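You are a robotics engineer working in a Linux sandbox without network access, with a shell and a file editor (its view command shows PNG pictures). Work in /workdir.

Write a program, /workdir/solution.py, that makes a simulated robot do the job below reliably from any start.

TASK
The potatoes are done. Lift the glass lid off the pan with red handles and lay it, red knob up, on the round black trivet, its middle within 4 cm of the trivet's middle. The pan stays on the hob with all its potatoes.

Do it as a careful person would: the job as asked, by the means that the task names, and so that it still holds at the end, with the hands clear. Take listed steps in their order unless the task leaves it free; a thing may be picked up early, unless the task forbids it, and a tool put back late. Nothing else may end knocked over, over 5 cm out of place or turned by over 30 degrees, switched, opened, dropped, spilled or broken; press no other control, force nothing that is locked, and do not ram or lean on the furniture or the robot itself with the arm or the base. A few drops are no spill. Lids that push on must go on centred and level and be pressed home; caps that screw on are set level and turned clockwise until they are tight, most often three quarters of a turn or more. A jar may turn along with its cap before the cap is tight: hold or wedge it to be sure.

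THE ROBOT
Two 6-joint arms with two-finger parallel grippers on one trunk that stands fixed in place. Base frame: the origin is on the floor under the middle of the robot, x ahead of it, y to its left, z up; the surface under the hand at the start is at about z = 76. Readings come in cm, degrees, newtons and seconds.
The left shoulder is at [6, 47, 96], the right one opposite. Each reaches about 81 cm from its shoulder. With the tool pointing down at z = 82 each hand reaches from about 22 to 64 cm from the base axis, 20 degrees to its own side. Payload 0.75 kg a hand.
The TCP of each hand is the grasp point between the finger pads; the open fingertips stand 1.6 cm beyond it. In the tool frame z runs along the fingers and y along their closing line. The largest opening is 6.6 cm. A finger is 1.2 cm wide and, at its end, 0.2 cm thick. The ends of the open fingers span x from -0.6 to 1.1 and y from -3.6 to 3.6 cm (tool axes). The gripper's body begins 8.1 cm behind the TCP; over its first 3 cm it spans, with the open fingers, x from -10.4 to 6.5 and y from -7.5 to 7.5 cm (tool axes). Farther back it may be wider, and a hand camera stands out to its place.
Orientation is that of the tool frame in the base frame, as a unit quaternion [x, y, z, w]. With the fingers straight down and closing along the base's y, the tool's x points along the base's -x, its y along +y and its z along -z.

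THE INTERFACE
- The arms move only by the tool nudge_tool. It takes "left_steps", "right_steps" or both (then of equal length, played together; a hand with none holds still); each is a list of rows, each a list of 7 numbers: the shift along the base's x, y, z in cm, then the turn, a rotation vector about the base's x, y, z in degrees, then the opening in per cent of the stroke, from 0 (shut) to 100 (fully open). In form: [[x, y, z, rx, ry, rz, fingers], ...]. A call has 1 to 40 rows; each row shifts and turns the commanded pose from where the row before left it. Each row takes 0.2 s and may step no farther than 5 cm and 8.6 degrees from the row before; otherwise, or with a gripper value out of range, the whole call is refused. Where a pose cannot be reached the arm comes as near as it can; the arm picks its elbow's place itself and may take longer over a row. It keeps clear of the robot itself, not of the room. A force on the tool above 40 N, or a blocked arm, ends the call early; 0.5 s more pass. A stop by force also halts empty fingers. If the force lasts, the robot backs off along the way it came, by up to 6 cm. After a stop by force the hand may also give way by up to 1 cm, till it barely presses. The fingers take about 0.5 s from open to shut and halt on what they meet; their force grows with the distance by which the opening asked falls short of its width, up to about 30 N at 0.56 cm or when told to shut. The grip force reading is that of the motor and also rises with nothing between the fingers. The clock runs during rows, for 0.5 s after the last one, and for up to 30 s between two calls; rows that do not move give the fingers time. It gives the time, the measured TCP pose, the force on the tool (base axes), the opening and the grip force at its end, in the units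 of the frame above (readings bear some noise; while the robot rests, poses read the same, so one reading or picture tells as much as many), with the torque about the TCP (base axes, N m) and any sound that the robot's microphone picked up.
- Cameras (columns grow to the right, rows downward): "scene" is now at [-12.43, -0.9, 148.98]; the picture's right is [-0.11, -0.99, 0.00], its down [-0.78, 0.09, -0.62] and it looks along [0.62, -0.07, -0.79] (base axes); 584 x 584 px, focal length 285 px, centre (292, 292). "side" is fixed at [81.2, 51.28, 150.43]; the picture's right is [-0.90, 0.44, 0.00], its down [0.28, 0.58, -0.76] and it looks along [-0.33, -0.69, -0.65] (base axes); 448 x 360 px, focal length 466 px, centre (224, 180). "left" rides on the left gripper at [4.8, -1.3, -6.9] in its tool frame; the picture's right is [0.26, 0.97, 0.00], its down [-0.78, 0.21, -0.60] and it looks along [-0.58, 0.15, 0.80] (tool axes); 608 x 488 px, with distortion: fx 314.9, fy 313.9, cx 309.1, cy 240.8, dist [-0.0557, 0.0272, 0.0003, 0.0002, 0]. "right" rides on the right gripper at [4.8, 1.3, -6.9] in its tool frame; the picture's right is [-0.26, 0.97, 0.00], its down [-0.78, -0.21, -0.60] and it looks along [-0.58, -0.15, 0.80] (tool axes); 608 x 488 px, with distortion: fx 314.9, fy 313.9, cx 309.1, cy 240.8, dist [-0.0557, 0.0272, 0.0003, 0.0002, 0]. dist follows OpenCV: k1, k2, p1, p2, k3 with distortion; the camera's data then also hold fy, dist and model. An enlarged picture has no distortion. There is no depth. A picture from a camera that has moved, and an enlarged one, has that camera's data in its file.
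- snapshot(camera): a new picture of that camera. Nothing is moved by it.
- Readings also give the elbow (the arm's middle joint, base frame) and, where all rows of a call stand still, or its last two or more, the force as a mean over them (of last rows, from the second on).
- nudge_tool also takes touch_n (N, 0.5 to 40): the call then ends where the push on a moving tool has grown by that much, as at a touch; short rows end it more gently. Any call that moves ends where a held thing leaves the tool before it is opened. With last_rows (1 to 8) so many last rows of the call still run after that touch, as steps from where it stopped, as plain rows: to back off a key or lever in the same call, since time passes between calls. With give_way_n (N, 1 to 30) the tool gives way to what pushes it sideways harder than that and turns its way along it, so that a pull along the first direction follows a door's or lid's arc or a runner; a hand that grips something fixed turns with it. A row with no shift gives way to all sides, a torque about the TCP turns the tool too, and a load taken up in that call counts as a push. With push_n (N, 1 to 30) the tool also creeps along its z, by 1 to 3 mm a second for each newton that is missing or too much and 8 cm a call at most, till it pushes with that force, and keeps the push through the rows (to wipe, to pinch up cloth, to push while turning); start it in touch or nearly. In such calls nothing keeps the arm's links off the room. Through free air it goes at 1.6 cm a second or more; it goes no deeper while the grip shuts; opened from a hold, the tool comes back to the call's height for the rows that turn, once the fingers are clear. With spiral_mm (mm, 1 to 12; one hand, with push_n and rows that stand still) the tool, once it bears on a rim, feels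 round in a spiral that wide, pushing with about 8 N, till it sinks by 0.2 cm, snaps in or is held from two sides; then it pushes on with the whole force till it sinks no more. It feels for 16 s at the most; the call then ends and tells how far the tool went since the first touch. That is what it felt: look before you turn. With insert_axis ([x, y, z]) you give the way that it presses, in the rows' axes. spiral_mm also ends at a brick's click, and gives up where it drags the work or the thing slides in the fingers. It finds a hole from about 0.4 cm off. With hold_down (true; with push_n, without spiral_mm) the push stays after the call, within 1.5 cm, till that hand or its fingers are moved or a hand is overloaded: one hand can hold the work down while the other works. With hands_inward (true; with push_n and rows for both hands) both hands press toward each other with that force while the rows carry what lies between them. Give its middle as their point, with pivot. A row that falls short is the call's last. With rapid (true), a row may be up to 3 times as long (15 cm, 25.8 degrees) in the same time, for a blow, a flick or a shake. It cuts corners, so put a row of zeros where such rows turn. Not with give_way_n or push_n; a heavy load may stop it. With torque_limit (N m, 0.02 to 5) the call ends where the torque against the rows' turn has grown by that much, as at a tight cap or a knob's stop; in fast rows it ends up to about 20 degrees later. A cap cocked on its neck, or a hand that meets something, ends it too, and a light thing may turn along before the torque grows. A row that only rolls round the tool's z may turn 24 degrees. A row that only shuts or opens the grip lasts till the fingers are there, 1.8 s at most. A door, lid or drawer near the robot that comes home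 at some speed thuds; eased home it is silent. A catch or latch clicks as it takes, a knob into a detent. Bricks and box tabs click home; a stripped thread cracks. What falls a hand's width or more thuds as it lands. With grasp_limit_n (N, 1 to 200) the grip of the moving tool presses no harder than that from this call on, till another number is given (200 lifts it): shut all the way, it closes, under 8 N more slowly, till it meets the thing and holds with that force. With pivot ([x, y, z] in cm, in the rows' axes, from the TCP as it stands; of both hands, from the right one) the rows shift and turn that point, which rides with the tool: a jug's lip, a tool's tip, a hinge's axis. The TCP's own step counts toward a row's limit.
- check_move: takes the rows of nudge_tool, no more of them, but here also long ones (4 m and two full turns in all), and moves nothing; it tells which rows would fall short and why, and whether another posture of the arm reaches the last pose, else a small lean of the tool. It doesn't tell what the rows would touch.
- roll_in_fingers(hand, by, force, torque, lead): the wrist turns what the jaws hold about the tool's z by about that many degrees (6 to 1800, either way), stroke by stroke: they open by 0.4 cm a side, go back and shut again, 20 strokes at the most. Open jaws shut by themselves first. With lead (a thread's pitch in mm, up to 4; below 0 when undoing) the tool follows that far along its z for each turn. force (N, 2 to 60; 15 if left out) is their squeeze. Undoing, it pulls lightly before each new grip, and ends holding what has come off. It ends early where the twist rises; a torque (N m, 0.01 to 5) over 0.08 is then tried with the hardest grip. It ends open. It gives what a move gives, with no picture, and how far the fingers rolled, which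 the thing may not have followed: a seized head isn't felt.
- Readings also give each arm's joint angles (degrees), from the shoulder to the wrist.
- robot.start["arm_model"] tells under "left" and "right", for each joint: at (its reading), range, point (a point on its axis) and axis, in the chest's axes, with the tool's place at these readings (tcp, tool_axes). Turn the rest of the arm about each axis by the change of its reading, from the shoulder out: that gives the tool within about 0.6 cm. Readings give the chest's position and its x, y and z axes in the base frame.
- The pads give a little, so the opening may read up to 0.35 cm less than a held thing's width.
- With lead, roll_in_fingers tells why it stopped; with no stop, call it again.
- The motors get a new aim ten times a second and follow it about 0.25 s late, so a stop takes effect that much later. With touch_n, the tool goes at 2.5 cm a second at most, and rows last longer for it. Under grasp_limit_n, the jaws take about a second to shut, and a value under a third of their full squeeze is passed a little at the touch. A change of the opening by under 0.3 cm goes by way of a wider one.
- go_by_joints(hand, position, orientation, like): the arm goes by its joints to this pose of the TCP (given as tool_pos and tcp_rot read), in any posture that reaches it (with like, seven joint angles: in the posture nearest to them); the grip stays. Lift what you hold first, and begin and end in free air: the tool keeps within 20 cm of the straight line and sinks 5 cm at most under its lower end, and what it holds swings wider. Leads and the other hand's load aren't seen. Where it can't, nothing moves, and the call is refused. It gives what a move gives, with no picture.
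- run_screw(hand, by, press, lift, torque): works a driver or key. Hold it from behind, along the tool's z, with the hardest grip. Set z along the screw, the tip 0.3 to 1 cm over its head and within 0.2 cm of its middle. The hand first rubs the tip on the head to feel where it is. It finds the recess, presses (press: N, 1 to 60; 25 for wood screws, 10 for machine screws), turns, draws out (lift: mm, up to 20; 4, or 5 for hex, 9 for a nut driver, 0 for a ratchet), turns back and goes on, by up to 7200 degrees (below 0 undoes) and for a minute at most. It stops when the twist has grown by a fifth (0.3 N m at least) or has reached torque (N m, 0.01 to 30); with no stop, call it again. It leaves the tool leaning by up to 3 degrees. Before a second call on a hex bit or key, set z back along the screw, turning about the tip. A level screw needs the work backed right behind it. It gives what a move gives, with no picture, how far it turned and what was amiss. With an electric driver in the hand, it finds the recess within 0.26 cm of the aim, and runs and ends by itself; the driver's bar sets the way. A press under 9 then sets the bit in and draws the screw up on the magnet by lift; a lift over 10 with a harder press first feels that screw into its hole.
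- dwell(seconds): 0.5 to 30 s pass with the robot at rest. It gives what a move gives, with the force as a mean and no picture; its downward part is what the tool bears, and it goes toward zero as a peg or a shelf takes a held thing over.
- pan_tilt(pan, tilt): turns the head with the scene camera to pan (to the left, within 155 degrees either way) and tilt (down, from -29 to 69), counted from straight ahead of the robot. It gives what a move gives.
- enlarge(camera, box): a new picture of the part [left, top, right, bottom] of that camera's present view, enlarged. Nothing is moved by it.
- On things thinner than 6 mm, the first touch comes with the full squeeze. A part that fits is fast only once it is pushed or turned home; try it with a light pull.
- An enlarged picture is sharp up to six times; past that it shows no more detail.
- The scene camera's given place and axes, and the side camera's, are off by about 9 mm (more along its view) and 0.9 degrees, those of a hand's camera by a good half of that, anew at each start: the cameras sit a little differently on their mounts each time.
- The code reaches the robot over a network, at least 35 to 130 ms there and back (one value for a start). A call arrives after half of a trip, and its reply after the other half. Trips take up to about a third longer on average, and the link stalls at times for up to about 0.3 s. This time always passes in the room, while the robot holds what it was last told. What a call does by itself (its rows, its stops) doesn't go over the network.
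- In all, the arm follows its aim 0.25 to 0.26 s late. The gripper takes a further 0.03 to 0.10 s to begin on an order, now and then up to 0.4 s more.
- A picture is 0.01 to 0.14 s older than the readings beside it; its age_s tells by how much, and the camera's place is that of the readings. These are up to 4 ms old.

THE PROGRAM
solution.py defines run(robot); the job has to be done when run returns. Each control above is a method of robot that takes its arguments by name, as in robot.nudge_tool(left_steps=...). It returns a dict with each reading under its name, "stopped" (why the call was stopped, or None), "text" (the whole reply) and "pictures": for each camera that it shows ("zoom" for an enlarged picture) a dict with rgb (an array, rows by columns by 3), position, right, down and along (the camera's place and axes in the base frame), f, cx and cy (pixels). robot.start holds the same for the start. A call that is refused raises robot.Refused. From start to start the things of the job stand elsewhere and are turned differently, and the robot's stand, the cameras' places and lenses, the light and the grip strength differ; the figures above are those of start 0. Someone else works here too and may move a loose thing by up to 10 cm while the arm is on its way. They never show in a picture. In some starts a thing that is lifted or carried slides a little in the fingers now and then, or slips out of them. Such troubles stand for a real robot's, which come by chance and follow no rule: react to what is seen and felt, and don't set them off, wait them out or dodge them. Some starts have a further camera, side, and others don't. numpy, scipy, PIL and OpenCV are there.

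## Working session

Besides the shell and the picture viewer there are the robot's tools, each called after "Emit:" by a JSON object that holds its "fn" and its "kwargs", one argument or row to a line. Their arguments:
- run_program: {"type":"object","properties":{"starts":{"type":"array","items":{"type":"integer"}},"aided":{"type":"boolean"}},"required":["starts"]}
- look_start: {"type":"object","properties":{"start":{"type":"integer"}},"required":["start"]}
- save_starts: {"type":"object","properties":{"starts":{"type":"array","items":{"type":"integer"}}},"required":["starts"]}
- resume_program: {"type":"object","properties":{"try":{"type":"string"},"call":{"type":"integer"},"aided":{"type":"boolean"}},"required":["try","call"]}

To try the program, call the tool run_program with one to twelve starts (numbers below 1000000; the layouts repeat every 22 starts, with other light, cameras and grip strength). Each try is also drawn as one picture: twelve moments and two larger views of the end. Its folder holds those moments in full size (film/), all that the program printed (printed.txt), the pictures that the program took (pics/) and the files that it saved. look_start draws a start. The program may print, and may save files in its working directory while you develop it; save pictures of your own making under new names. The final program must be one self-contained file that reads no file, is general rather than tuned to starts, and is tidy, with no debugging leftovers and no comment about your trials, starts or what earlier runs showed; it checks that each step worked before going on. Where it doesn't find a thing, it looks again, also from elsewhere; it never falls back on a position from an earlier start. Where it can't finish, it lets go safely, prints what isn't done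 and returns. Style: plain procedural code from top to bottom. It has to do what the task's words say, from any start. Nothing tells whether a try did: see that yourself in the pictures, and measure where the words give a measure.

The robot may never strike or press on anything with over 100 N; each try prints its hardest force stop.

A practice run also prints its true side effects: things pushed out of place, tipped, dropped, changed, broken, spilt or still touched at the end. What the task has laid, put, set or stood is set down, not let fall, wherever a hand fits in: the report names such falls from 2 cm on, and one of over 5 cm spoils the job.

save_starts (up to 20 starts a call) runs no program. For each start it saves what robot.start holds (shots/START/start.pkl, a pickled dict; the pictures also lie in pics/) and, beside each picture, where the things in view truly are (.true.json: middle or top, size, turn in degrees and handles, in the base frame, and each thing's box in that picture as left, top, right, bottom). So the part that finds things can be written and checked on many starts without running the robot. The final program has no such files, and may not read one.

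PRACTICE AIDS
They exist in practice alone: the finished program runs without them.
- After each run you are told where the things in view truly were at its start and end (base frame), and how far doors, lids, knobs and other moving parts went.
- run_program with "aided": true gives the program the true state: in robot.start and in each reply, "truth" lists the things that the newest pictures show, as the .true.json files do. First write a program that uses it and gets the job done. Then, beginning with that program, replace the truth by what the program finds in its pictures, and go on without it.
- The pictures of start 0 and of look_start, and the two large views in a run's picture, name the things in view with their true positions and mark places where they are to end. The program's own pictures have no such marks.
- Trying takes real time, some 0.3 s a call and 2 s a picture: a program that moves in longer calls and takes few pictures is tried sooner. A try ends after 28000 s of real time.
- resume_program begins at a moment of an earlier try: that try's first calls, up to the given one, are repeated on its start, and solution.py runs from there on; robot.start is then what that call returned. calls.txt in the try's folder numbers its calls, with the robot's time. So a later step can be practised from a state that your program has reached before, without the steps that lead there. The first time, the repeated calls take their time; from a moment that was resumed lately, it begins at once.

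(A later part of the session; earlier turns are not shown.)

```bash
cd /workdir && wc -l main.py && cat main.py | sed -n 1,420p
```

```text
814 main.py
"""Lift the glass lid off the pan by its knob and lay it on the trivet. Lengths in cm, base frame."""
import cv2
import numpy as np
from scipy import ndimage
from scipy.interpolate import interp1d
from scipy.optimize import least_squares
from scipy.spatial.transform import Rotation

UP = np.array([0.0, 0.0, 1.0])
TABLE_Z = 76.0

# The things. Heights on the lid count from the middle of the knob's head.
TRIVET_RADIUS = 9.0
TRIVET_RING_Z = TABLE_Z + 1.4
HOB_SIDE_Z = TABLE_Z + 3.5
LID_RADIUS = 12.55
LID_RIM_BELOW_HEAD = 5.6
LID_FOOT_BELOW_HEAD = 6.3
LAID_HEAD_Z = TABLE_Z + LID_FOOT_BELOW_HEAD + 0.5
KNOB_RADIUS = 2.56
KNOB_PROFILE = [(2.05, -2.8), (2.02, -2.5), (1.17, -2.05), (1.15, -1.25), (1.28, -1.0),
                (2.5, -0.32), (2.56, 0.05), (2.37, 0.38), (1.35, 0.8)]

# The robot. Finger points and the grip point are in the tool frame.
SHOULDER = np.array([6.0, 47.0, 96.0])
ARM_LENGTH = 60.6
HAND_LENGTH = 20.0
DECK_EDGE_X = 17.5
DECK_Z = 83.4
FINGER_TIPS = np.array([[0.7, -3.3, 1.6], [0.7, 3.3, 1.6]])
FINGER_OUTLINES = [[(-32, 16), (-4, 0), (0, 1), (13, 24), (9, 46)],  # pixels from the tips, in the right hand's camera
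                   [(12, 51), (2, 32), (1, 0), (32, 2)]]
GRIP_HEIGHT = -0.4
GRIP_DEPTHS = np.arange(2.4, -0.3, -0.1)
HEAD_TILT = 50
LIFTING_REACH = 63.0
SINKING_LEADS, HOLDING_LEADS, RISING_LEADS = np.array([[0.9, 0.0], [2.5, 1.0], [3.8, 2.0]])  # shoulder, elbow
WRIST_LEAD = 1.8
LEAST_BEND, FREE_BEND = 8.0, 57.0
HOVER_HEAD_Z = DECK_Z + LID_FOOT_BELOW_HEAD + 3.0
ATTEMPTS = 1


# ---------------------------------------------------------------- camera geometry

def unit(v):
    return v / np.linalg.norm(v, axis=-1, keepdims=True)


def level_distance(a, b):
    return np.linalg.norm((a - b)[..., :2], axis=-1)


def camera_axes(pic):
    return np.array([pic["right"], pic["down"], pic["along"]], float)


def lens(pic):
    matrix = np.array([[pic["f"], 0, pic["cx"]], [0, pic.get("fy", pic["f"]), pic["cy"]], [0, 0, 1]], float)
    return matrix, np.array(pic.get("dist", np.zeros(5)), float)


def project(pic, points):
    local = (points.reshape(-1, 3) - pic["position"]) @ camera_axes(pic).T
    matrix, (k1, k2, _, _, k3) = lens(pic)
    flat = local[:, :2] / np.maximum(local[:, 2:], 1e-3)
    r2 = np.minimum((flat ** 2).sum(1, keepdims=True), 4.0)
    flat = flat * (1 + r2 * (k1 + r2 * (k2 + r2 * k3)))
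    return (flat * np.diag(matrix)[:2] + matrix[:2, 2]).reshape(points.shape[:-1] + (2,))


def rays(pic, pixels):
    flat = cv2.undistortPoints(np.asarray(pixels, float).reshape(-1, 1, 2), *lens(pic))[:, 0]
    return unit(np.c_[flat, np.ones(len(flat))] @ camera_axes(pic))


def at_height(pic, point, height):
    """The point at that height which the camera sees in the same direction."""
    sight = point - pic["position"]
    return pic["position"] + sight * (height - pic["position"][2]) / sight[2]


def colours_at(pic, points):
    """Colours of a 2-D array of points; white where they lie outside the picture."""
    pixels = np.clip(project(pic, points), -9, 9999).astype(np.float32)
    return cv2.remap(pic["rgb"].astype(np.float32), pixels[..., 0], pixels[..., 1], cv2.INTER_LINEAR,
                     borderValue=(255, 255, 255))


def snapshot(robot, camera):
    return robot.snapshot(camera=camera)["pictures"][camera]


def close_up(robot, camera, pic, point, reach):
    """A new, enlarged picture of what lies within reach of the point; pic is the camera's present view."""
    size = np.array(pic["rgb"].shape[1::-1])
    half = np.clip(reach * pic["f"] / np.linalg.norm(point - pic["position"]), 30, size.min() / 2 - 1)
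    middle = np.clip(project(pic, point), half, size - 1 - half)
    box = [int(v) for v in np.r_[middle - half, middle + half]]
    return robot.enlarge(camera=camera, box=box)["pictures"]["zoom"]


# ---------------------------------------------------------------- finding the knob

def knob_distance_field(cell=0.025, half=8.0):
    """Signed distance from the knob's surface as a function of radius and height."""
    section = np.array(KNOB_PROFILE + [(-r, h) for r, h in reversed(KNOB_PROFILE)])
    solid = np.zeros((int(2 * half / cell),) * 2, np.uint8)
    cv2.fillPoly(solid, [np.round((section + half) / cell).astype(np.int32)], 1)
    field = (ndimage.distance_transform_edt(1 - solid) - ndimage.distance_transform_edt(solid)) * cell
    return lambda r, h: ndimage.map_coordinates(field, [(h + half) / cell, (r + half) / cell], order=1, mode="nearest")


KNOB_DISTANCE = knob_distance_field()


def red_outlines(pic):
    r, g, b = cv2.split(cv2.GaussianBlur(pic["rgb"].astype(np.float32), (0, 0), 0.6))
    mask = ((r - 2 * g + b) / (r + 12) > 0.47).astype(np.uint8)
    outlines = cv2.findContours(mask, cv2.RETR_EXTERNAL, cv2.CHAIN_APPROX_NONE)[0]
    return [o[:, 0] for o in outlines if cv2.contourArea(o) > 25]


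def rough_head(pic, outline):
    """Where the knob's head would be if this outline were the knob's."""
    edge = rays(pic, outline)
    sight = unit(edge.mean(0))
    distance = 2 * KNOB_RADIUS / np.ptp(edge @ unit(np.cross(sight, UP)))
    return pic["position"] + distance * sight + 0.7 * UP


def fit_knob(pic, outline, guess):
    """Place and tilt the knob's shape so that the rays through the outline graze it."""
    eye = pic["position"]
    edge = rays(pic, outline[np.linspace(0, len(outline) - 1, 120).astype(int)])
    distance = np.linalg.norm(guess - eye)
    pixel = distance / pic["f"]
    along = np.linspace(-3.6, 3.6, 61)

    def gaps(x):
        axis = unit(np.r_[x[3:], 1.0])
        points = eye - x[:3] + edge[:, None] * ((edge @ (x[:3] - axis - eye))[:, None] + along)[..., None]
        height = points @ axis
        radius = np.sqrt(np.maximum((points ** 2).sum(-1) - height ** 2, 0))
        return KNOB_DISTANCE(radius, height).min(1) + 0.9 * pixel

    x = np.r_[guess, 0.0, 0.0]
    for scale in (0.3, 0.06):
        x = least_squares(lambda v: np.r_[gaps(v), 0.3 * v[3:]], x, loss="cauchy", f_scale=scale,
                          x_scale=[1, 1, 1, 0.3, 0.3], max_nfev=40).x
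        if eye[2] < x[2] - 1:
            # Seen from this low, the glass hides the knob's foot.
            level = eye[2] + level_distance(eye, x[:3]) * edge[:, 2] / np.hypot(edge[:, 0], edge[:, 1])
            edge = edge[level > min(x[2] - 1.6, np.median(level))]
    plausible = abs(np.linalg.norm(x[:3] - eye) / distance - 1) < 0.3
    match = np.mean(np.abs(gaps(x)) < 0.1 + 0.7 * pixel) if plausible else 0.0
    return {"head": x[:3], "axis": unit(np.r_[x[3:], 1.0]), "match": match}


def thick_parts(pic, outline, distance):
    """The parts of a red shape around its thickest spots, each with the place of a knob's head at that distance.

    They serve where the knob runs together with other red things in the picture.
    """
    pixels_per_cm = pic["f"] / distance
    shape = cv2.fillPoly(np.zeros(pic["rgb"].shape[:2], np.uint8), [outline], 1)
    thickness = cv2.distanceTransform(shape, cv2.DIST_L2, 5) / pixels_per_cm
    for _ in range(3):
        spot = np.unravel_index(thickness.argmax(), thickness.shape)[::-1]
        part = outline[np.linalg.norm(outline - spot, axis=1) < 4.0 * pixels_per_cm]
        if thickness.max() < 0.7 or len(part) < 30:
            break
        yield part, pic["position"] + distance * rays(pic, spot)[0] + 0.3 * UP
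        cv2.circle(thickness, tuple(map(int, spot)), int(3.0 * pixels_per_cm), 0, -1)


def knob_near(pic, expected, within, least_match, in_parts=False):
    """The best fit of the knob to the red shapes around the expected place, or None."""
    candidates = []
    for outline in red_outlines(pic):
        candidates.append((outline, rough_head(pic, outline)))
        if cv2.pointPolygonTest(outline, tuple(project(pic, expected).tolist()), False) > 0:
            candidates.append((outline, expected))
        if in_parts:
            candidates += thick_parts(pic, outline, np.linalg.norm(expected - pic["position"]))
    fits = [fit_knob(pic, outline, guess) for outline, guess in candidates
            if np.linalg.norm(guess - expected) < within + 2]
    debug("knob fits", [(f["head"], f["axis"], round(f["match"], 2)) for f in fits])
    fits = [f for f in fits if f["match"] >= least_match and np.linalg.norm(f["head"] - expected) < within]
    return max(fits, key=lambda f: f["match"], default=None)


def find_knob(robot, camera, pic):
    """Enlarge each red shape that has about the knob's size, until one has its outline too."""
    outlines = sorted(red_outlines(pic), key=lambda o: -cv2.contourArea(o) / cv2.arcLength(o, True) ** 2)
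    guesses = [rough_head(pic, o) for o in outlines]
    for guess in [g for g in guesses if TABLE_Z - 18 < g[2] < TABLE_Z + 36][:6]:
        knob = knob_near(close_up(robot, camera, pic, guess, 14), guess, 30, 0.8)
        if knob and TABLE_Z < knob["head"][2] < TABLE_Z + 28:
            return dict(knob, eye=pic["position"])
    return None


# ---------------------------------------------------------------- finding the trivet and its surroundings

def greyness(colours):
    """Green over red: about 1 on grey things, 0.75 on the wood seen through the lid, 0.55 on the bare wood."""
    return np.minimum(colours[..., 1] / (colours[..., 0] + 1), 1.0)


def grey_against_wood(inside, outside):
    """How much the greyness on the two sides of an edge looks like a grey thing on the table (0 to 1)."""
    return np.clip(np.minimum.reduce([(inside - outside - 0.04) / 0.1, (inside - 0.78) / 0.08, (outside - 0.3) / 0.1]), 0, 1)


def level_grid(middle, reach, cell):
    steps = np.arange(-reach, reach, cell)
    x, y = np.meshgrid(steps, steps, indexing="ij")
    return middle + np.dstack([x, y, 0 * x])


def compass(count):
    angles = np.linspace(0, 2 * np.pi, count, endpoint=False)
    return np.c_[np.cos(angles), np.sin(angles), np.zeros(count)]


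def find_ring(pic, near, within, radius, brightest, cell=0.4):
    """The middle of the best level, grey ring on the wood, and the share of its outer edge that was seen."""
    grid = level_grid(near, within + radius + 2, cell)
    colours = colours_at(pic, grid)
    outside = greyness(colours)
    inside = outside * (colours[..., 1] < brightest)
    score = np.zeros_like(outside)
    for way in compass(48)[:24, :2]:
        ends = [grey_against_wood(np.roll(inside, np.round(end * (radius - 0.5) / cell).astype(int), (0, 1)),
                                  np.roll(outside, np.round(end * (radius + 0.9) / cell).astype(int), (0, 1)))
                for end in (way, -way)]
        score += np.minimum(*ends) + 0.25 * np.maximum(*ends)
    score[level_distance(grid, near) > within] = 0
    middle = grid[np.unravel_index(score.argmax(), score.shape)]

    ways = compass(180)
    points = middle + ways[:, None] * np.arange(radius - 1.6, radius + 1.7, 0.05)[:, None]
    colours = colours_at(pic, points)
    inside = ndimage.uniform_filter1d(greyness(colours) * (colours[..., 1] < brightest), 9, axis=1, origin=4)
    outside = ndimage.uniform_filter1d(greyness(colours), 11, axis=1, origin=-5)
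    step = (inside - outside) * (grey_against_wood(inside, outside) > 0.5)
    edge = points[np.arange(len(ways)), step.argmax(1)][step.max(1) > 0]
    if len(edge) < 25:
        return middle, 0.0
    fit = least_squares(lambda c: np.linalg.norm(edge[:, :2] - c, axis=1) - radius, middle[:2], loss="cauchy", f_scale=0.2)
    debug("ring", radius, fit.x, round(float(score.max() / 30), 2), round(np.sum(np.abs(fit.fun) < 0.35) / len(ways), 2))
    return np.r_[fit.x, middle[2]], np.sum(np.abs(fit.fun) < 0.35) / len(ways)


def spot_trivet(pic, least_seen=0.35):
    middle, seen = find_ring(pic, np.array([35.0, 0.0, TRIVET_RING_Z]), 60, TRIVET_RADIUS, 150)
    return middle if seen > least_seen else None


def find_trivet(robot, camera, pic, knob):
    """Enlarge the likeliest place of the trivet, and the lid's place if the lid is low enough to cover it."""
    places = [spot_trivet(pic, 0.15)]
    if knob and knob["head"][2] < LAID_HEAD_Z + 4:
        places.append(np.r_[knob["head"][:2], TRIVET_RING_Z])
    for place in places:
        trivet = None if place is None else spot_trivet(close_up(robot, camera, pic, place, 20))
        if trivet is not None:
            return trivet
    return None


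def map_site(pic, pan, trivet, cell=0.4):
    """The trivet and the two things that the lid must pass on its way down: the robot's deck and the hob."""
    x, y = np.meshgrid(np.arange(DECK_EDGE_X - 4.5, DECK_EDGE_X + 4.5, 0.1), trivet[1] + np.arange(-18.0, 19.0))
    strip = colours_at(pic, np.dstack([x, y, np.full_like(x, DECK_Z)]))
    unlike_deck = np.linalg.norm(strip - strip[:, :3].mean(1, keepdims=True), axis=2)
    half_way = np.maximum(unlike_deck.max(1, keepdims=True) / 2, 12)
    deck_x = np.median(x[0, np.argmax(unlike_deck > half_way, axis=1)])

    grid = level_grid(np.r_[pan[:2], HOB_SIDE_Z], 50, cell)
    colours = colours_at(pic, grid)
    dark = (greyness(colours) > 0.8) & (colours[..., 1] < 150) & (grid[..., 0] > deck_x + 4)
    dark &= level_distance(grid, at_height(pic, trivet, HOB_SIDE_Z)) > TRIVET_RADIUS + 1.5
    labels = ndimage.label(ndimage.binary_opening(dark, iterations=2))[0]
    hob = np.isin(labels, labels[level_distance(grid, pan) < 20]) & (labels > 0)
    return {"view": pic, "trivet": trivet, "deck_x": deck_x, "hob": grid[hob & ~ndimage.binary_erosion(hob)],
            "rim_offset": np.zeros(3)}


def landing_spot(site, clearance):
    """The place nearest to the trivet's middle at which the wider lid keeps clear of the deck and the hob."""
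    offsets = (compass(24)[:, None] * np.arange(0, 3.8, 0.15)[:, None]).reshape(-1, 3)
    spots = site["trivet"] + offsets
    room = spots[:, 0] - site["deck_x"]
    if len(site["hob"]):
        room = np.minimum(room, level_distance(spots[:, None], site["hob"]).min(1))
    best = np.argmax(np.minimum(room - LID_RADIUS, clearance) - 0.3 * np.linalg.norm(offsets, axis=1))
    debug("spot offset", offsets[best], "room", room[best] - LID_RADIUS)
    return spots[best]


# ---------------------------------------------------------------- moving an arm

def reading(arm, name):
    return arm["now"][arm["hand"] + "_" + name]


def position(arm):
    return np.array(reading(arm, "tool_pos"))


def orientation(arm):
    return Rotation.from_quat(reading(arm, "tcp_rot"))


def heading(arm, points):
    """The tool's level direction at these points.

    It is swung inward from the line to the shoulder: the wrist then never passes through its straight,
    singular pose, and stays away from the shoulder where the point is near.
    """
    out = points - arm["shoulder"]
    swing = np.interp(np.hypot(out[..., 0], out[..., 1]), [28, 40, 52, 68, 72, 77], [72, 55, 35, 15, 12, 2])
    angle = np.arctan2(out[..., 1], out[..., 0]) - arm["side"] * np.radians(swing)
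    return Rotation.from_rotvec(angle[..., None] * UP)


def tilted(pitch, roll=0.0):
    """The tool's turn from its heading, with the fingers pointing pitch degrees below the level."""
    return Rotation.from_euler("YZ", [90 + pitch, roll], degrees=True)


def arm_shape(arm, points, rotations):
    """The upper arm's rise above the level and the elbow's bend, in degrees, at these poses of the tool."""
    wrist = points - HAND_LENGTH * rotations.apply(UP) - arm["shoulder"]
    half_bend = np.arccos(np.minimum(np.linalg.norm(wrist, axis=-1) / ARM_LENGTH, 1.0))
    return np.degrees(np.arcsin(unit(wrist)[..., 2]) + half_bend), np.degrees(2 * half_bend)


def play(robot, arm, rows):
    """Run rows of shifts and turns with the present opening; False if they were cut short."""
    for first in range(0, len(rows), 40):
        steps = [[*map(float, row), arm["opening"]] for row in rows[first:first + 40]]
        arm["now"] = robot.nudge_tool(**{arm["hand"] + "_steps": steps})
        debug_arm(arm, np.sum(rows, 0))
        if arm["now"]["stopped"] or arm["hand"] + " hand out of reach" in arm["now"]["text"]:
            return False
    return True


def follow(robot, arm, poses, pace):
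    """Follow poses(share) from share 0 to 1, gently at both ends; pace is in cm a row.

    The elbow is slowed as it straightens, because there its friction reads as a large force on the tool.
    """
    shares = np.linspace(0, 1, 201)
    points, rotations = poses(shares)
    bend = arm_shape(arm, points, rotations)[1]
    effort = np.max([np.linalg.norm(np.diff(points, axis=0), axis=1) / pace,
                     np.degrees((rotations[1:] * rotations[:-1].inv()).magnitude()) / min(3.5 * pace, 5.5),
                     np.abs(np.diff(bend)) / np.maximum(bend[1:] / 26, 0.75)], axis=0)
    effort = np.r_[0, np.cumsum(effort + 1e-6)]
    time = np.linspace(0, 1, int(1.2 * effort[-1]) + 3)
    eased = time - 0.5 * np.sin(2 * np.pi * time) / (2 * np.pi)
    points, rotations = poses(np.interp(eased * effort[-1], effort, shares))
    turns = (rotations[1:] * rotations[:-1].inv()).as_rotvec(degrees=True)
    return play(robot, arm, np.c_[np.diff(points, axis=0), turns])


def move(robot, arm, goal, pace=3.0):
    """Go straight to the goal, ending in the arm's tilt; go on after a stop, which friction alone can cause."""
    for _ in range(4):
        start = position(arm)
        tilt = heading(arm, start).inv() * orientation(arm)
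        turn = (arm["tilt"] * tilt.inv()).as_rotvec()

        def poses(shares):
            points = start + shares[:, None] * (goal - start)
            return points, heading(arm, points) * Rotation.from_rotvec(shares[:, None] * turn) * tilt

        if follow(robot, arm, poses, pace):
            return True
        if np.linalg.norm(position(arm) - start) < 0.5:
            break
    return False


def set_fingers(robot, arm, opening):
    arm["opening"] = opening
    return any(play(robot, arm, np.zeros((4, 6))) for _ in range(3))


def park(robot, arm):
    """Take the hand up and to its own side, out of the head camera's view."""
    arm["tilt"] = tilted(90)
    return move(robot, arm, np.array([32.0, 58.0 * arm["side"], TABLE_Z + 30]), 3.5)


# ---------------------------------------------------------------- moving a loaded arm by its posture
# A posture is the arm's bearing, the upper arm's rise, the elbow's bend, and the hand's swing, pitch and roll.
# The soft joints trail their commands, so shoulder and elbow are commanded ahead by their leads.

def posture(arm):
    wrist = position(arm) - HAND_LENGTH * orientation(arm).apply(UP) - arm["shoulder"]
    bearing = np.degrees(np.arctan2(wrist[1], wrist[0]))
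    pointing, slope, roll = orientation(arm).as_euler("ZYZ", degrees=True)
    upper, bend = arm_shape(arm, position(arm), orientation(arm))
    return np.array([bearing, upper, bend, (pointing - bearing + 180) % 360 - 180, slope - 90, roll])


def held_head(arm):
    return position(arm) + orientation(arm).apply(arm["grip"])


def posture_at(arm, head, swing):
    """The posture with this swing that holds the lid level, its knob's head at this point."""
    hand = (Rotation.from_euler("Z", swing, degrees=True) * tilted(arm["pitch"])).apply(arm["grip"] + HAND_LENGTH * UP)
    out = head - arm["shoulder"]
    ahead = np.sqrt(max(out[0] ** 2 + out[1] ** 2 - hand[1] ** 2, 1.0))
```

```bash
cd /workdir && sed -n 420,820p main.py
```

```text
    ahead = np.sqrt(max(out[0] ** 2 + out[1] ** 2 - hand[1] ** 2, 1.0))
    reach, rise = ahead - hand[0], out[2] - hand[2]
    half_bend = np.arccos(min(np.hypot(reach, rise) / ARM_LENGTH, 1.0))
    bearing = np.arctan2(out[1], out[0]) - np.arctan2(hand[1], ahead)
    return np.r_[np.degrees([bearing, np.arctan2(rise, reach) + half_bend, 2 * half_bend]), swing, arm["pitch"], 0.0]


def easiest_posture(arm, head, least_swing, most_swing):
    """The posture for this point that spares the shoulder a rise, by swinging the hand further inward."""
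    for swing in np.arange(min(least_swing, most_swing - 1), most_swing, 0.25):
        found = posture_at(arm, head, -arm["side"] * swing)
        if found[1] <= arm["posture"][1] - 0.5:
            break
    return found


def commanded_poses(arm, postures, leads):
    """The tool's poses to command for rows of postures and of leads."""
    bend = np.maximum(postures[:, 2] - leads[:, 1], np.minimum(postures[:, 2], LEAST_BEND))
    lead = leads[:, 0] + postures[:, 2] - bend
    level = 90 - WRIST_LEAD * (arm["opening"] == 0)
    rotations = (Rotation.from_euler("ZY", np.c_[postures[:, 0], -lead], degrees=True)
                 * Rotation.from_euler("ZYZ", postures[:, 3:] + [0, level, 0], degrees=True))
    direction = Rotation.from_euler("ZY", np.c_[postures[:, 0], bend / 2 - postures[:, 1] - leads[:, 0]], degrees=True)
    wrist = ARM_LENGTH * np.cos(np.radians(bend / 2))[:, None] * direction.apply([1, 0, 0])
    return arm["shoulder"] + wrist + HAND_LENGTH * rotations.apply(UP), rotations


def brace(robot, arm):
    """Command the present posture anew, with shoulder and elbow set to hold the lid's weight."""
    for _ in range(3):
        arm["posture"], arm["leads"] = posture(arm), HOLDING_LEADS
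        points, rotations = commanded_poses(arm, arm["posture"][None], arm["leads"][None])
        arm["now"] = robot.go_by_joints(hand=arm["hand"], position=points[0].tolist(),
                                        orientation=rotations[0].as_quat().tolist(), like=reading(arm, "joint angles"))
        debug_arm(arm, np.zeros(3))
        if not arm["now"]["stopped"]:
            break


def holding(arm):
    return arm["opening"] == 0 and 1.5 < reading(arm, "grip_width") < 5.6


def drive(robot, arm, goal, pace, leads=None):
    """Take the braced arm to the goal posture; if it is stopped, brace it where it is and give False."""
    if leads is None:
        rise = (goal - arm["posture"])[1:3] * [1, -1]
        leads = np.select([rise > 0.2, rise < -0.2], [RISING_LEADS, SINKING_LEADS], arm["leads"])
    postures = interp1d([0, 0.15, 1], [arm["posture"], arm["posture"], goal], axis=0, fill_value="extrapolate")
    ramp = interp1d([0, 0.15, 1], [arm["leads"], leads, leads], axis=0, fill_value="extrapolate")
    arm["posture"], arm["leads"] = goal, leads
    done = follow(robot, arm, lambda shares: commanded_poses(arm, postures(shares), ramp(shares)), pace)
    debug("posture", posture(arm).round(1), "off", (goal - posture(arm)).round(1), leads)
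    if not done:
        brace(robot, arm)
    return done


def bring(robot, arm, head):
    """Bring the held knob to a point nearby."""
    for _ in range(4):
        if drive(robot, arm, easiest_posture(arm, head, abs(arm["posture"][3]) - 6, 123), 1.2):
            return holding(arm)
    return False


# ---------------------------------------------------------------- the hand's camera

def find_fingertip(pic, near, corners, mirror):
    """The pixel around near at which the outline best parts a dark finger from its background, or None."""
    brightness = np.log(cv2.GaussianBlur(pic["rgb"].max(2).astype(np.float32), (0, 0), 0.8) + 10)
    places = np.round(near) + np.mgrid[-55:56, -55:56].reshape(2, -1).T
    contrasts = []
    for a, b in zip(np.array(corners[:-1]), np.array(corners[1:])):
        outward = 2.0 * unit(b - a)[::-1] * [1, -1]
        for point in np.linspace(a, b, int(np.linalg.norm(b - a) / 3) + 2)[1:-1]:
            outside, inside = (ndimage.map_coordinates(brightness, (places + p * mirror).T[::-1], order=1)
                               for p in (point + outward, point - outward))
            contrasts.append(np.tanh((outside - inside) / 0.3))
    score = np.mean(contrasts, axis=0)
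    debug("fingertip", round(float(score.max()), 2))
    return places[score > 0.95 * score.max()].mean(0) if score.max() > 0.4 else None


def camera_shift(arm, pic):
    """How far the hand's camera sits off its given place (camera axes), judged by the open fingertips."""
    tips = position(arm) + orientation(arm).apply(FINGER_TIPS * [1, -arm["side"], 1])
    seen = [find_fingertip(pic, near, corners, [-arm["side"], 1])
            for near, corners in zip(project(pic, tips), FINGER_OUTLINES)]
    if any(tip is None for tip in seen):
        return None
    fit = least_squares(lambda shift: (project(pic, tips - shift) - seen).ravel(), np.zeros(3))
    debug("calibration", np.array(seen).ravel(), orientation(arm).inv().apply(fit.x), fit.fun)
    if np.abs(fit.fun).max() > 5 or np.linalg.norm(fit.x) > 2.5:
        return None
    return camera_axes(pic) @ fit.x


def knob_from_hand(robot, arm, expected, within):
    pic = snapshot(robot, arm["hand"])
    pic = dict(pic, position=pic["position"] + arm["camera_shift"] @ camera_axes(pic))
    knob = knob_near(pic, expected, within, 0.55, in_parts=True)
    if knob:
        knob["in_tool"] = orientation(arm).inv().apply(knob["head"] - position(arm))
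        debug("in tool", knob["in_tool"], orientation(arm).inv().apply(knob["axis"]))
    return knob


def check_grip(robot, arm):
    """Whether the fingers hold the knob; note where it now sits in them, for it may slide."""
    if not holding(arm):
        return False
    knob = knob_from_hand(robot, arm, held_head(arm), 2.5)
    if knob:
        arm["grip"] = knob["in_tool"]
    return True


# ---------------------------------------------------------------- the steps of the job

def views(robot, arms):
    """Ever more pictures to search in: straight ahead, to both sides, from the side camera, from the hands."""
    for pan in (0, 35, -35):
        robot.pan_tilt(pan=pan, tilt=HEAD_TILT)
        yield "scene", snapshot(robot, "scene")
    if "side" in robot.start["pictures"]:
        yield "side", snapshot(robot, "side")
    for hand, arm in arms.items():
        arm["tilt"] = tilted(75)
        move(robot, arm, np.array([30.0, 22.0 * arm["side"], TABLE_Z + 42]))
        yield hand, snapshot(robot, hand)


def survey(robot, arms, site):
    """Find the knob and the trivet; end with the hands parked and the head looking ahead."""
    knob = trivet = None
    for count, (camera, pic) in enumerate(views(robot, arms)):
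        if knob is None:
            knob = find_knob(robot, camera, pic)
        if trivet is None:
            trivet = find_trivet(robot, camera, pic, knob)
        if trivet is None and site and knob and level_distance(knob["head"], site["trivet"]) < 8:
            # The lid hides the trivet, which was seen there as the lid came down.
            trivet = site["trivet"]
        if camera in arms:
            park(robot, arms[camera])
        if knob is not None and trivet is not None:
            break
    if count:
        robot.pan_tilt(pan=0, tilt=HEAD_TILT)
    return knob, trivet


def lid_is_laid(knob, trivet):
    head = at_height({"position": knob["eye"]}, knob["head"], LAID_HEAD_Z)
    debug("laid?", knob["head"], head - trivet, knob["axis"])
    return (abs(knob["head"][2] - LAID_HEAD_Z) < 3.5 and knob["axis"][2] > np.cos(np.radians(11))
            and level_distance(head, trivet) < 3.7)


def plan_grip(arm, knob):
    """Set the deepest grip that leaves the elbow some bend for lifting.

    Deep between the fingers the knob's rim seats in their openings and cannot slide out. The pitch keeps
    both the fingertips and the hand's camera just above the glass.
    """
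    for depth in GRIP_DEPTHS:
        facing = heading(arm, knob["head"] + depth * heading(arm, knob["head"]).apply([1, 0, 0]))
        lean = np.cross(UP, facing.inv().apply(knob["axis"]))
        lean = Rotation.from_rotvec(lean * (np.linalg.norm(lean) > np.sin(np.radians(9))))
        arm["grip"] = np.array([GRIP_HEIGHT, 0.0, -depth])
        arm["pitch"] = 18.5 + 2.7 * depth
        arm["tilt"] = lean * tilted(arm["pitch"])
        rotation = facing * arm["tilt"]
        if arm_shape(arm, knob["head"] - rotation.apply(arm["grip"]), rotation)[1] > (19.5 if depth > 1.55 else 24):
            break
    debug("grip plan", arm["grip"], arm["pitch"], lean.as_rotvec(degrees=True))
    return rotation


def sight_knob(robot, arm, head):
    """Look at the knob from a safe distance with the hand's camera, whose true place is measured first."""
    lookout = head - 14 * heading(arm, head).apply([1, 0, 0])
    lookout[2] = max(head[2] + 7, TABLE_Z + 26)
    for pitch in np.degrees(np.arctan2(lookout[2] - head[2], 14)) + np.array([2, -8, 12]):
        arm["tilt"] = tilted(pitch)
        if not move(robot, arm, lookout):
            return None
        if arm["camera_shift"] is None:
            arm["camera_shift"] = camera_shift(arm, snapshot(robot, arm["hand"]))
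        knob = None if arm["camera_shift"] is None else knob_from_hand(robot, arm, head, 13)
        if knob:
            return knob
    return None


def grip_knob(robot, arm, head):
    """Bring the fingers round the knob's head, steering by the hand's camera, and shut them."""
    knob = sight_knob(robot, arm, head)
    for gap in (10.0, 6.0, 2.5, 0.0):
        if knob is None or gap < 10 and np.linalg.norm(knob["head"] - head) > 2.5:
            return False
        head = knob["head"]
        if gap > 2:
            rotation = plan_grip(arm, knob)
        if not move(robot, arm, head - rotation.apply(arm["grip"] + gap * UP) + 0.1 * gap * UP, 1.0) and gap:
            return False
        knob = knob_from_hand(robot, arm, head, 13)
    if knob is None or np.any(np.abs(knob["in_tool"] - arm["grip"]) > [0.6, 0.7, 0.8]):
        return False
    arm["grip"] = knob["in_tool"]
    return set_fingers(robot, arm, 0) and holding(arm)


def lift(robot, arm):
    """Raise the lid straight off what it lies on.

    Far out the shoulder is too weak for that, so the elbow does it, in steps. The edge that will lead is
    rolled up a little, and if the elbow runs out of bend the wrist makes up for the hand's droop.
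    """
    head = held_head(arm)
    brace(robot, arm)
    start = arm["posture"]
    if level_distance(head, arm["shoulder"]) > LIFTING_REACH:
        wanted = max(head[2] + 3.5, HOVER_HEAD_Z)
        for _ in range(8):
            bearing, upper, bend, swing, _, _ = arm["posture"]
            stroke = min(2.0 * (wanted + 0.7 - held_head(arm)[2]), 6.0, bend - LEAST_BEND - RISING_LEADS[1])
            if held_head(arm)[2] > wanted or stroke < 0.5 or not holding(arm):
                break
            goal = np.r_[bearing, upper, bend - stroke, swing, start[4], start[5] - 2.5 * arm["side"]]
            drive(robot, arm, goal, 0.8, np.r_[HOLDING_LEADS[0], RISING_LEADS[1]])
        if holding(arm) and held_head(arm)[2] < head[2] + 2.5:
            brace(robot, arm)
            drive(robot, arm, np.r_[arm["posture"][:4], start[4] - 1.5, arm["posture"][5]], 0.8)
    else:
        lean = np.radians(np.hypot(start[4] - arm["pitch"], start[5]))
        rise = max(5.5 + LID_RADIUS * np.sin(lean), HOVER_HEAD_Z + 1 - head[2])
        goal = start + posture_at(arm, head + rise * UP, start[3]) - posture_at(arm, head, start[3])
        any(drive(robot, arm, goal, 0.8) for _ in range(4))
    return check_grip(robot, arm) and held_head(arm)[2] > head[2] + 0.8


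def carry(robot, arm, spot):
    """Bring the lifted lid to hover over the spot, choosing each stage from the posture that the arm is in.

    While the elbow is nearly straight, joints that pull against each other read as more than the force limit.
    So the hand swings inward first, which takes the lid away from the pan and shortens the shoulder's lever;
    then the shoulder rises, with the elbow pushing up too; then the elbow bends, with the shoulder sinking too.
    """
    goal, inward = np.r_[spot[:2], HOVER_HEAD_Z], -arm["side"]
    away = arm["posture"][0] + 8 * inward
    turned = False
    for _ in range(24):
        if not holding(arm):
            return False
        bearing, upper, bend, swing, pitch, _ = arm["posture"]
        level = [min(pitch, arm["pitch"]), 0.0]
        sinking = np.interp(bend, [LEAST_BEND, 25, FREE_BEND], [5.5, 3.0, 1.0])
        if bend > FREE_BEND - 4:
            end = easiest_posture(arm, goal, 30, 117)
            if not turned:
                turned = drive(robot, arm, np.r_[end[0], upper, bend, end[3], level], 2.5)
            elif drive(robot, arm, end, 1.6):
                return check_grip(robot, arm)
        elif abs(swing) < 105:
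            drive(robot, arm, np.r_[away, upper, bend, 120 * inward, level], 2.5)
        elif upper < 32 + sinking:
            drive(robot, arm, np.r_[bearing, 33.5 + sinking, bend - 0.5, 111 * inward, level], 0.9, RISING_LEADS)
        elif bend < 22:
            drive(robot, arm, np.r_[bearing, upper - sinking + 3.0, 25, swing, level], 2.0, SINKING_LEADS)
        else:
            turned = drive(robot, arm, np.r_[bearing, upper - sinking, FREE_BEND, 115 * inward, level], 2.5, SINKING_LEADS)
    return False


def sight_rim(robot, arm, site, height):
    """The middle of the held lid's rim, as seen in one picture with the trivet, whose place is noted anew."""
    reckoned = np.r_[held_head(arm)[:2], height]
    pic = close_up(robot, "scene", site["view"], (site["trivet"] + reckoned) / 2, 27)
    trivet = spot_trivet(pic)
    if trivet is not None:
        site["trivet"] = trivet
    rim, seen = find_ring(pic, reckoned, 7, LID_RADIUS, 256)
    debug("rim", rim, "reckoned", rim - reckoned, round(seen, 2), "trivet", site["trivet"], trivet is not None)
    if seen > 0.25:
        site["rim_offset"] = rim - reckoned
    return reckoned + site["rim_offset"]


def aim(robot, arm, site, clearance):
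    """Line the hovering lid up with the trivet. Give the place for the knob, or None."""
    for _ in range(4):
        head = held_head(arm)
        rim = sight_rim(robot, arm, site, head[2] - LID_RIM_BELOW_HEAD)
        shift = (landing_spot(site, clearance) - rim) * [1, 1, 0]
        debug("shift", shift)
        if np.linalg.norm(shift) < 1.0:
            break
        if not (bring(robot, arm, np.r_[(head + shift)[:2], HOVER_HEAD_Z]) and check_grip(robot, arm)):
            return None
    return head + shift


def lower(robot, arm, goal):
    """Lower the lid over the goal till it bears."""
    height, swing = held_head(arm)[2], arm["posture"][3]
    target, forces = goal.copy(), []
    for _ in range(40):
        step = 2.2 if held_head(arm)[2] > LAID_HEAD_Z + 4.2 else 0.7
        height -= step
        swing += 0.5 * step * arm["side"]
        if not drive(robot, arm, posture_at(arm, np.r_[target[:2], height], swing), 1.0, SINKING_LEADS):
            target, swing = held_head(arm), arm["posture"][3]
            height = target[2]
            continue
        forces.append(reading(arm, "wrist_force")[2])
        debug("lower", held_head(arm), "off", (held_head(arm) - goal)[:2], "lag", round(held_head(arm)[2] - height, 2))
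        if forces[-1] > min(np.median(forces), 5) + 8 or height < LAID_HEAD_Z - 5 or not holding(arm):
            break
        target += np.clip(0.6 * (goal - held_head(arm)), -1, 1)


def lay(robot, arm, site):
    """Set the hovering lid down on the trivet; raise and shift it again while it lands high or off the middle."""
    clearance = 1.3
    goal = aim(robot, arm, site, clearance)
    for tries_left in (3, 2, 1, 0):
        if goal is None:
            return False
        lower(robot, arm, goal)
        if not check_grip(robot, arm) or not tries_left:
            break
        head = held_head(arm)
        if head[2] > LAID_HEAD_Z + 3:
            clearance += 0.7
            goal = aim(robot, arm, site, clearance) if bring(robot, arm, np.r_[head[:2], HOVER_HEAD_Z]) else None
            continue
        rim = sight_rim(robot, arm, site, TRIVET_RING_Z)
        spot = landing_spot(site, 0.5)
        miss = level_distance(rim, site["trivet"])
        gain = miss - level_distance(spot, site["trivet"])
        debug("miss", round(miss, 2), "gain", round(gain, 2))
        if miss < 2.2 or gain < (0.4 if miss > 3.0 else 1.0):
            break
        goal = head + (spot - rim) * [1, 1, 0]
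        if not (bring(robot, arm, head + 2.5 * UP) and bring(robot, arm, goal + 2.5 * UP)):
            return False
    return True


def let_go(robot, arm):
    """Open the fingers, leave the knob upward and park."""
    set_fingers(robot, arm, 100)
    brace(robot, arm)
    head, swing = held_head(arm), arm["posture"][3]
    if abs(swing) > 45:
        rise = posture_at(arm, head + 10 * UP, swing - 4 * arm["side"]) - posture_at(arm, head, swing)
        goal = arm["posture"] + rise
        any(drive(robot, arm, goal, 1.2) for _ in range(4))
    else:
        back = position(arm) - 9 * orientation(arm).apply(UP) + 4 * UP
        move(robot, arm, back, 1.2)
        move(robot, arm, np.r_[back[:2], max(back[2] + 1, TABLE_Z + 20)], 2.0)
    park(robot, arm)


def run(robot):
    arms = {}
    for hand, side in (("left", 1), ("right", -1)):
        arms[hand] = {"hand": hand, "side": side, "shoulder": SHOULDER * [1, side, 1], "now": robot.start,
                      "opening": 100, "camera_shift": None, "grip": np.zeros(3), "pitch": 25.0}
        park(robot, arms[hand])
    site = None
    for attempt in range(ATTEMPTS + 1):
        knob, trivet = survey(robot, arms, site)
        if knob is None or trivet is None:
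            print("Not done: the", "lid" if knob is None else "trivet", "was not found.")
            return
        if lid_is_laid(knob, trivet):
            print("Done: the lid lies on the trivet.")
            return
        if attempt == ATTEMPTS:
            break
        site = site or map_site(snapshot(robot, "scene"), knob["head"], trivet)
        site["trivet"] = trivet
        debug("deck", site["deck_x"], "hob", level_distance(site["hob"], trivet).min() if len(site["hob"]) else None)
        arm = min(arms.values(), key=lambda a: level_distance(np.array([knob["head"], trivet]), a["shoulder"]).max())
        if grip_knob(robot, arm, knob["head"]):
            laid = lift(robot, arm) and carry(robot, arm, landing_spot(site, 1.3)) and lay(robot, arm, site)
            if not laid and holding(arm):
                lower(robot, arm, held_head(arm))
        let_go(robot, arm)
    print("Not done: the lid does not lie on the trivet.")
```

```bash
cd /workdir && cat dbg.py mk.sh lg.sh sm.py ed.py; ls; ls tries 2>/dev/null | tail -10
```

```text
np.set_printoptions(precision=2, suppress=True, linewidth=250)
def debug(*a): print("     ", *a)
def debug_arm(arm, d):
    n, h = arm["now"], arm["hand"]
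    e = [l.replace("(right hand)", "").replace("the force on the tool passed its limit at", "").split(";")[0].split("(the readings")[0][:70] for l in n["text"].split("\n") if not l.startswith(("left_", "right_", "left joints", "right joints", "chest", "head", "clock", "stops so"))]
    t = [(*x["centre"], x["tilt"]) for x in n.get("truth", []) if x["name"] in ("glass pan lid",)]
    print(f"{n['clock']:.1f} {h[0]} by", d[:3].round(1), "at", np.round(n[h + "_tool_pos"], 1), "F", round(float(np.linalg.norm(n[h + "_wrist_force"]))), n[h + "_wrist_force"][2], "w", n[h + "_grip_width"], "q", np.round(n[h + "_joint angles"]).astype(int)[[0,1,3,4,5,6]], *t, "!!" if e or n["stopped"] else "", e or n["stopped"] or "")
# development build: the log goes to a file, only the verdict is printed
cat main.py dbg.py > solution.py
cat >> solution.py <<'X'
import builtins
LOG = []
def print(*a):
    LOG.append(" ".join(map(str, a)))
    if LOG[-1].startswith(("Done", "Not")) or "!!" in LOG[-1]: builtins.print(LOG[-1][:8], LOG[-1].split("!!")[-1][:200])
_run = run
def run(robot):
    try: _run(robot)
    finally: open("log.txt", "w").write("\n".join(LOG) + "\n")
X
grep -v "knob fits" runs/$1/log.txt | sed -n "/${2:-grip plan}/,\$p" | cut -c1-${3:-210}
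"""Short digest of runs: python sm.py 039"""
import sys,glob,re
for d in sorted(glob.glob(f'runs/{sys.argv[1]}_start*'),key=lambda d:int(d.split('start')[1])):
    L=open(d+'/log.txt').read().split('\n'); print('==',d)
    ev=[l for l in L if re.match(r'\d',l)]
    g=[i for i,l in enumerate(ev) if float(l.split(' w ')[1].split()[0])<5.6]
    plans=[l.split()[4] if l.split()[3]=='0.' else l for l in L if 'grip plan' in l]
    print(' in tool',[re.findall(r'\[(.*?)\]',l)[0].split() for l in L if 'in tool' in l][4:])
    print(' widths',sorted({ev[i].split(' w ')[1].split()[0][:3] for i in g},reverse=True),'stops',[l.split()[0] for l in ev if '!!' in l])
    if g: print(' lift',[l.split('] (')[-1][:24] if '] (' in l else l.split(' at ')[1][:18] for l in ev[g[0]:g[0]+4]])
    print(' ',[l.strip()[:60] for l in L if l.strip().startswith(('miss','shift','laid?')) ][1:], L[-2])
s=open('main.py').read()
def rep(a,b):
    global s
    assert s.count(a)==1,(s.count(a),a)
    s=s.replace(a,b)
def block(start,end,new):
    global s
    i=s.index(start); j=s.index(end,i)
    s=s[:i]+new+s[j:]
def save(): open('main.py','w').write(s)
act.py
base.py
co.py
col.py
dbg.py
e1.py
e2.py
e3.py
e4.py
e5.py
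e6.py
e7.py
ed.py
ex.sh
exp_head.py
exp_head2.py
exp_tail.py
exp_tail2.py
fr.py
geo.py
ik.py
kin.py
lg.sh
m.png
m0.png
m12.png
main.py
main_v1.py
main_v2.py
main_v3.py
main_v4.py
main_v5.py
mk.sh
mont.py
pics
runs
see.py
shots
sm.py
solution.py
start0
t1.py
t10.py
t11.py
t12.py
t2.py
t3.py
t4.py
t5.py
t6.py
t7.py
t8.py
t9.py
tab.py
tips.py
```

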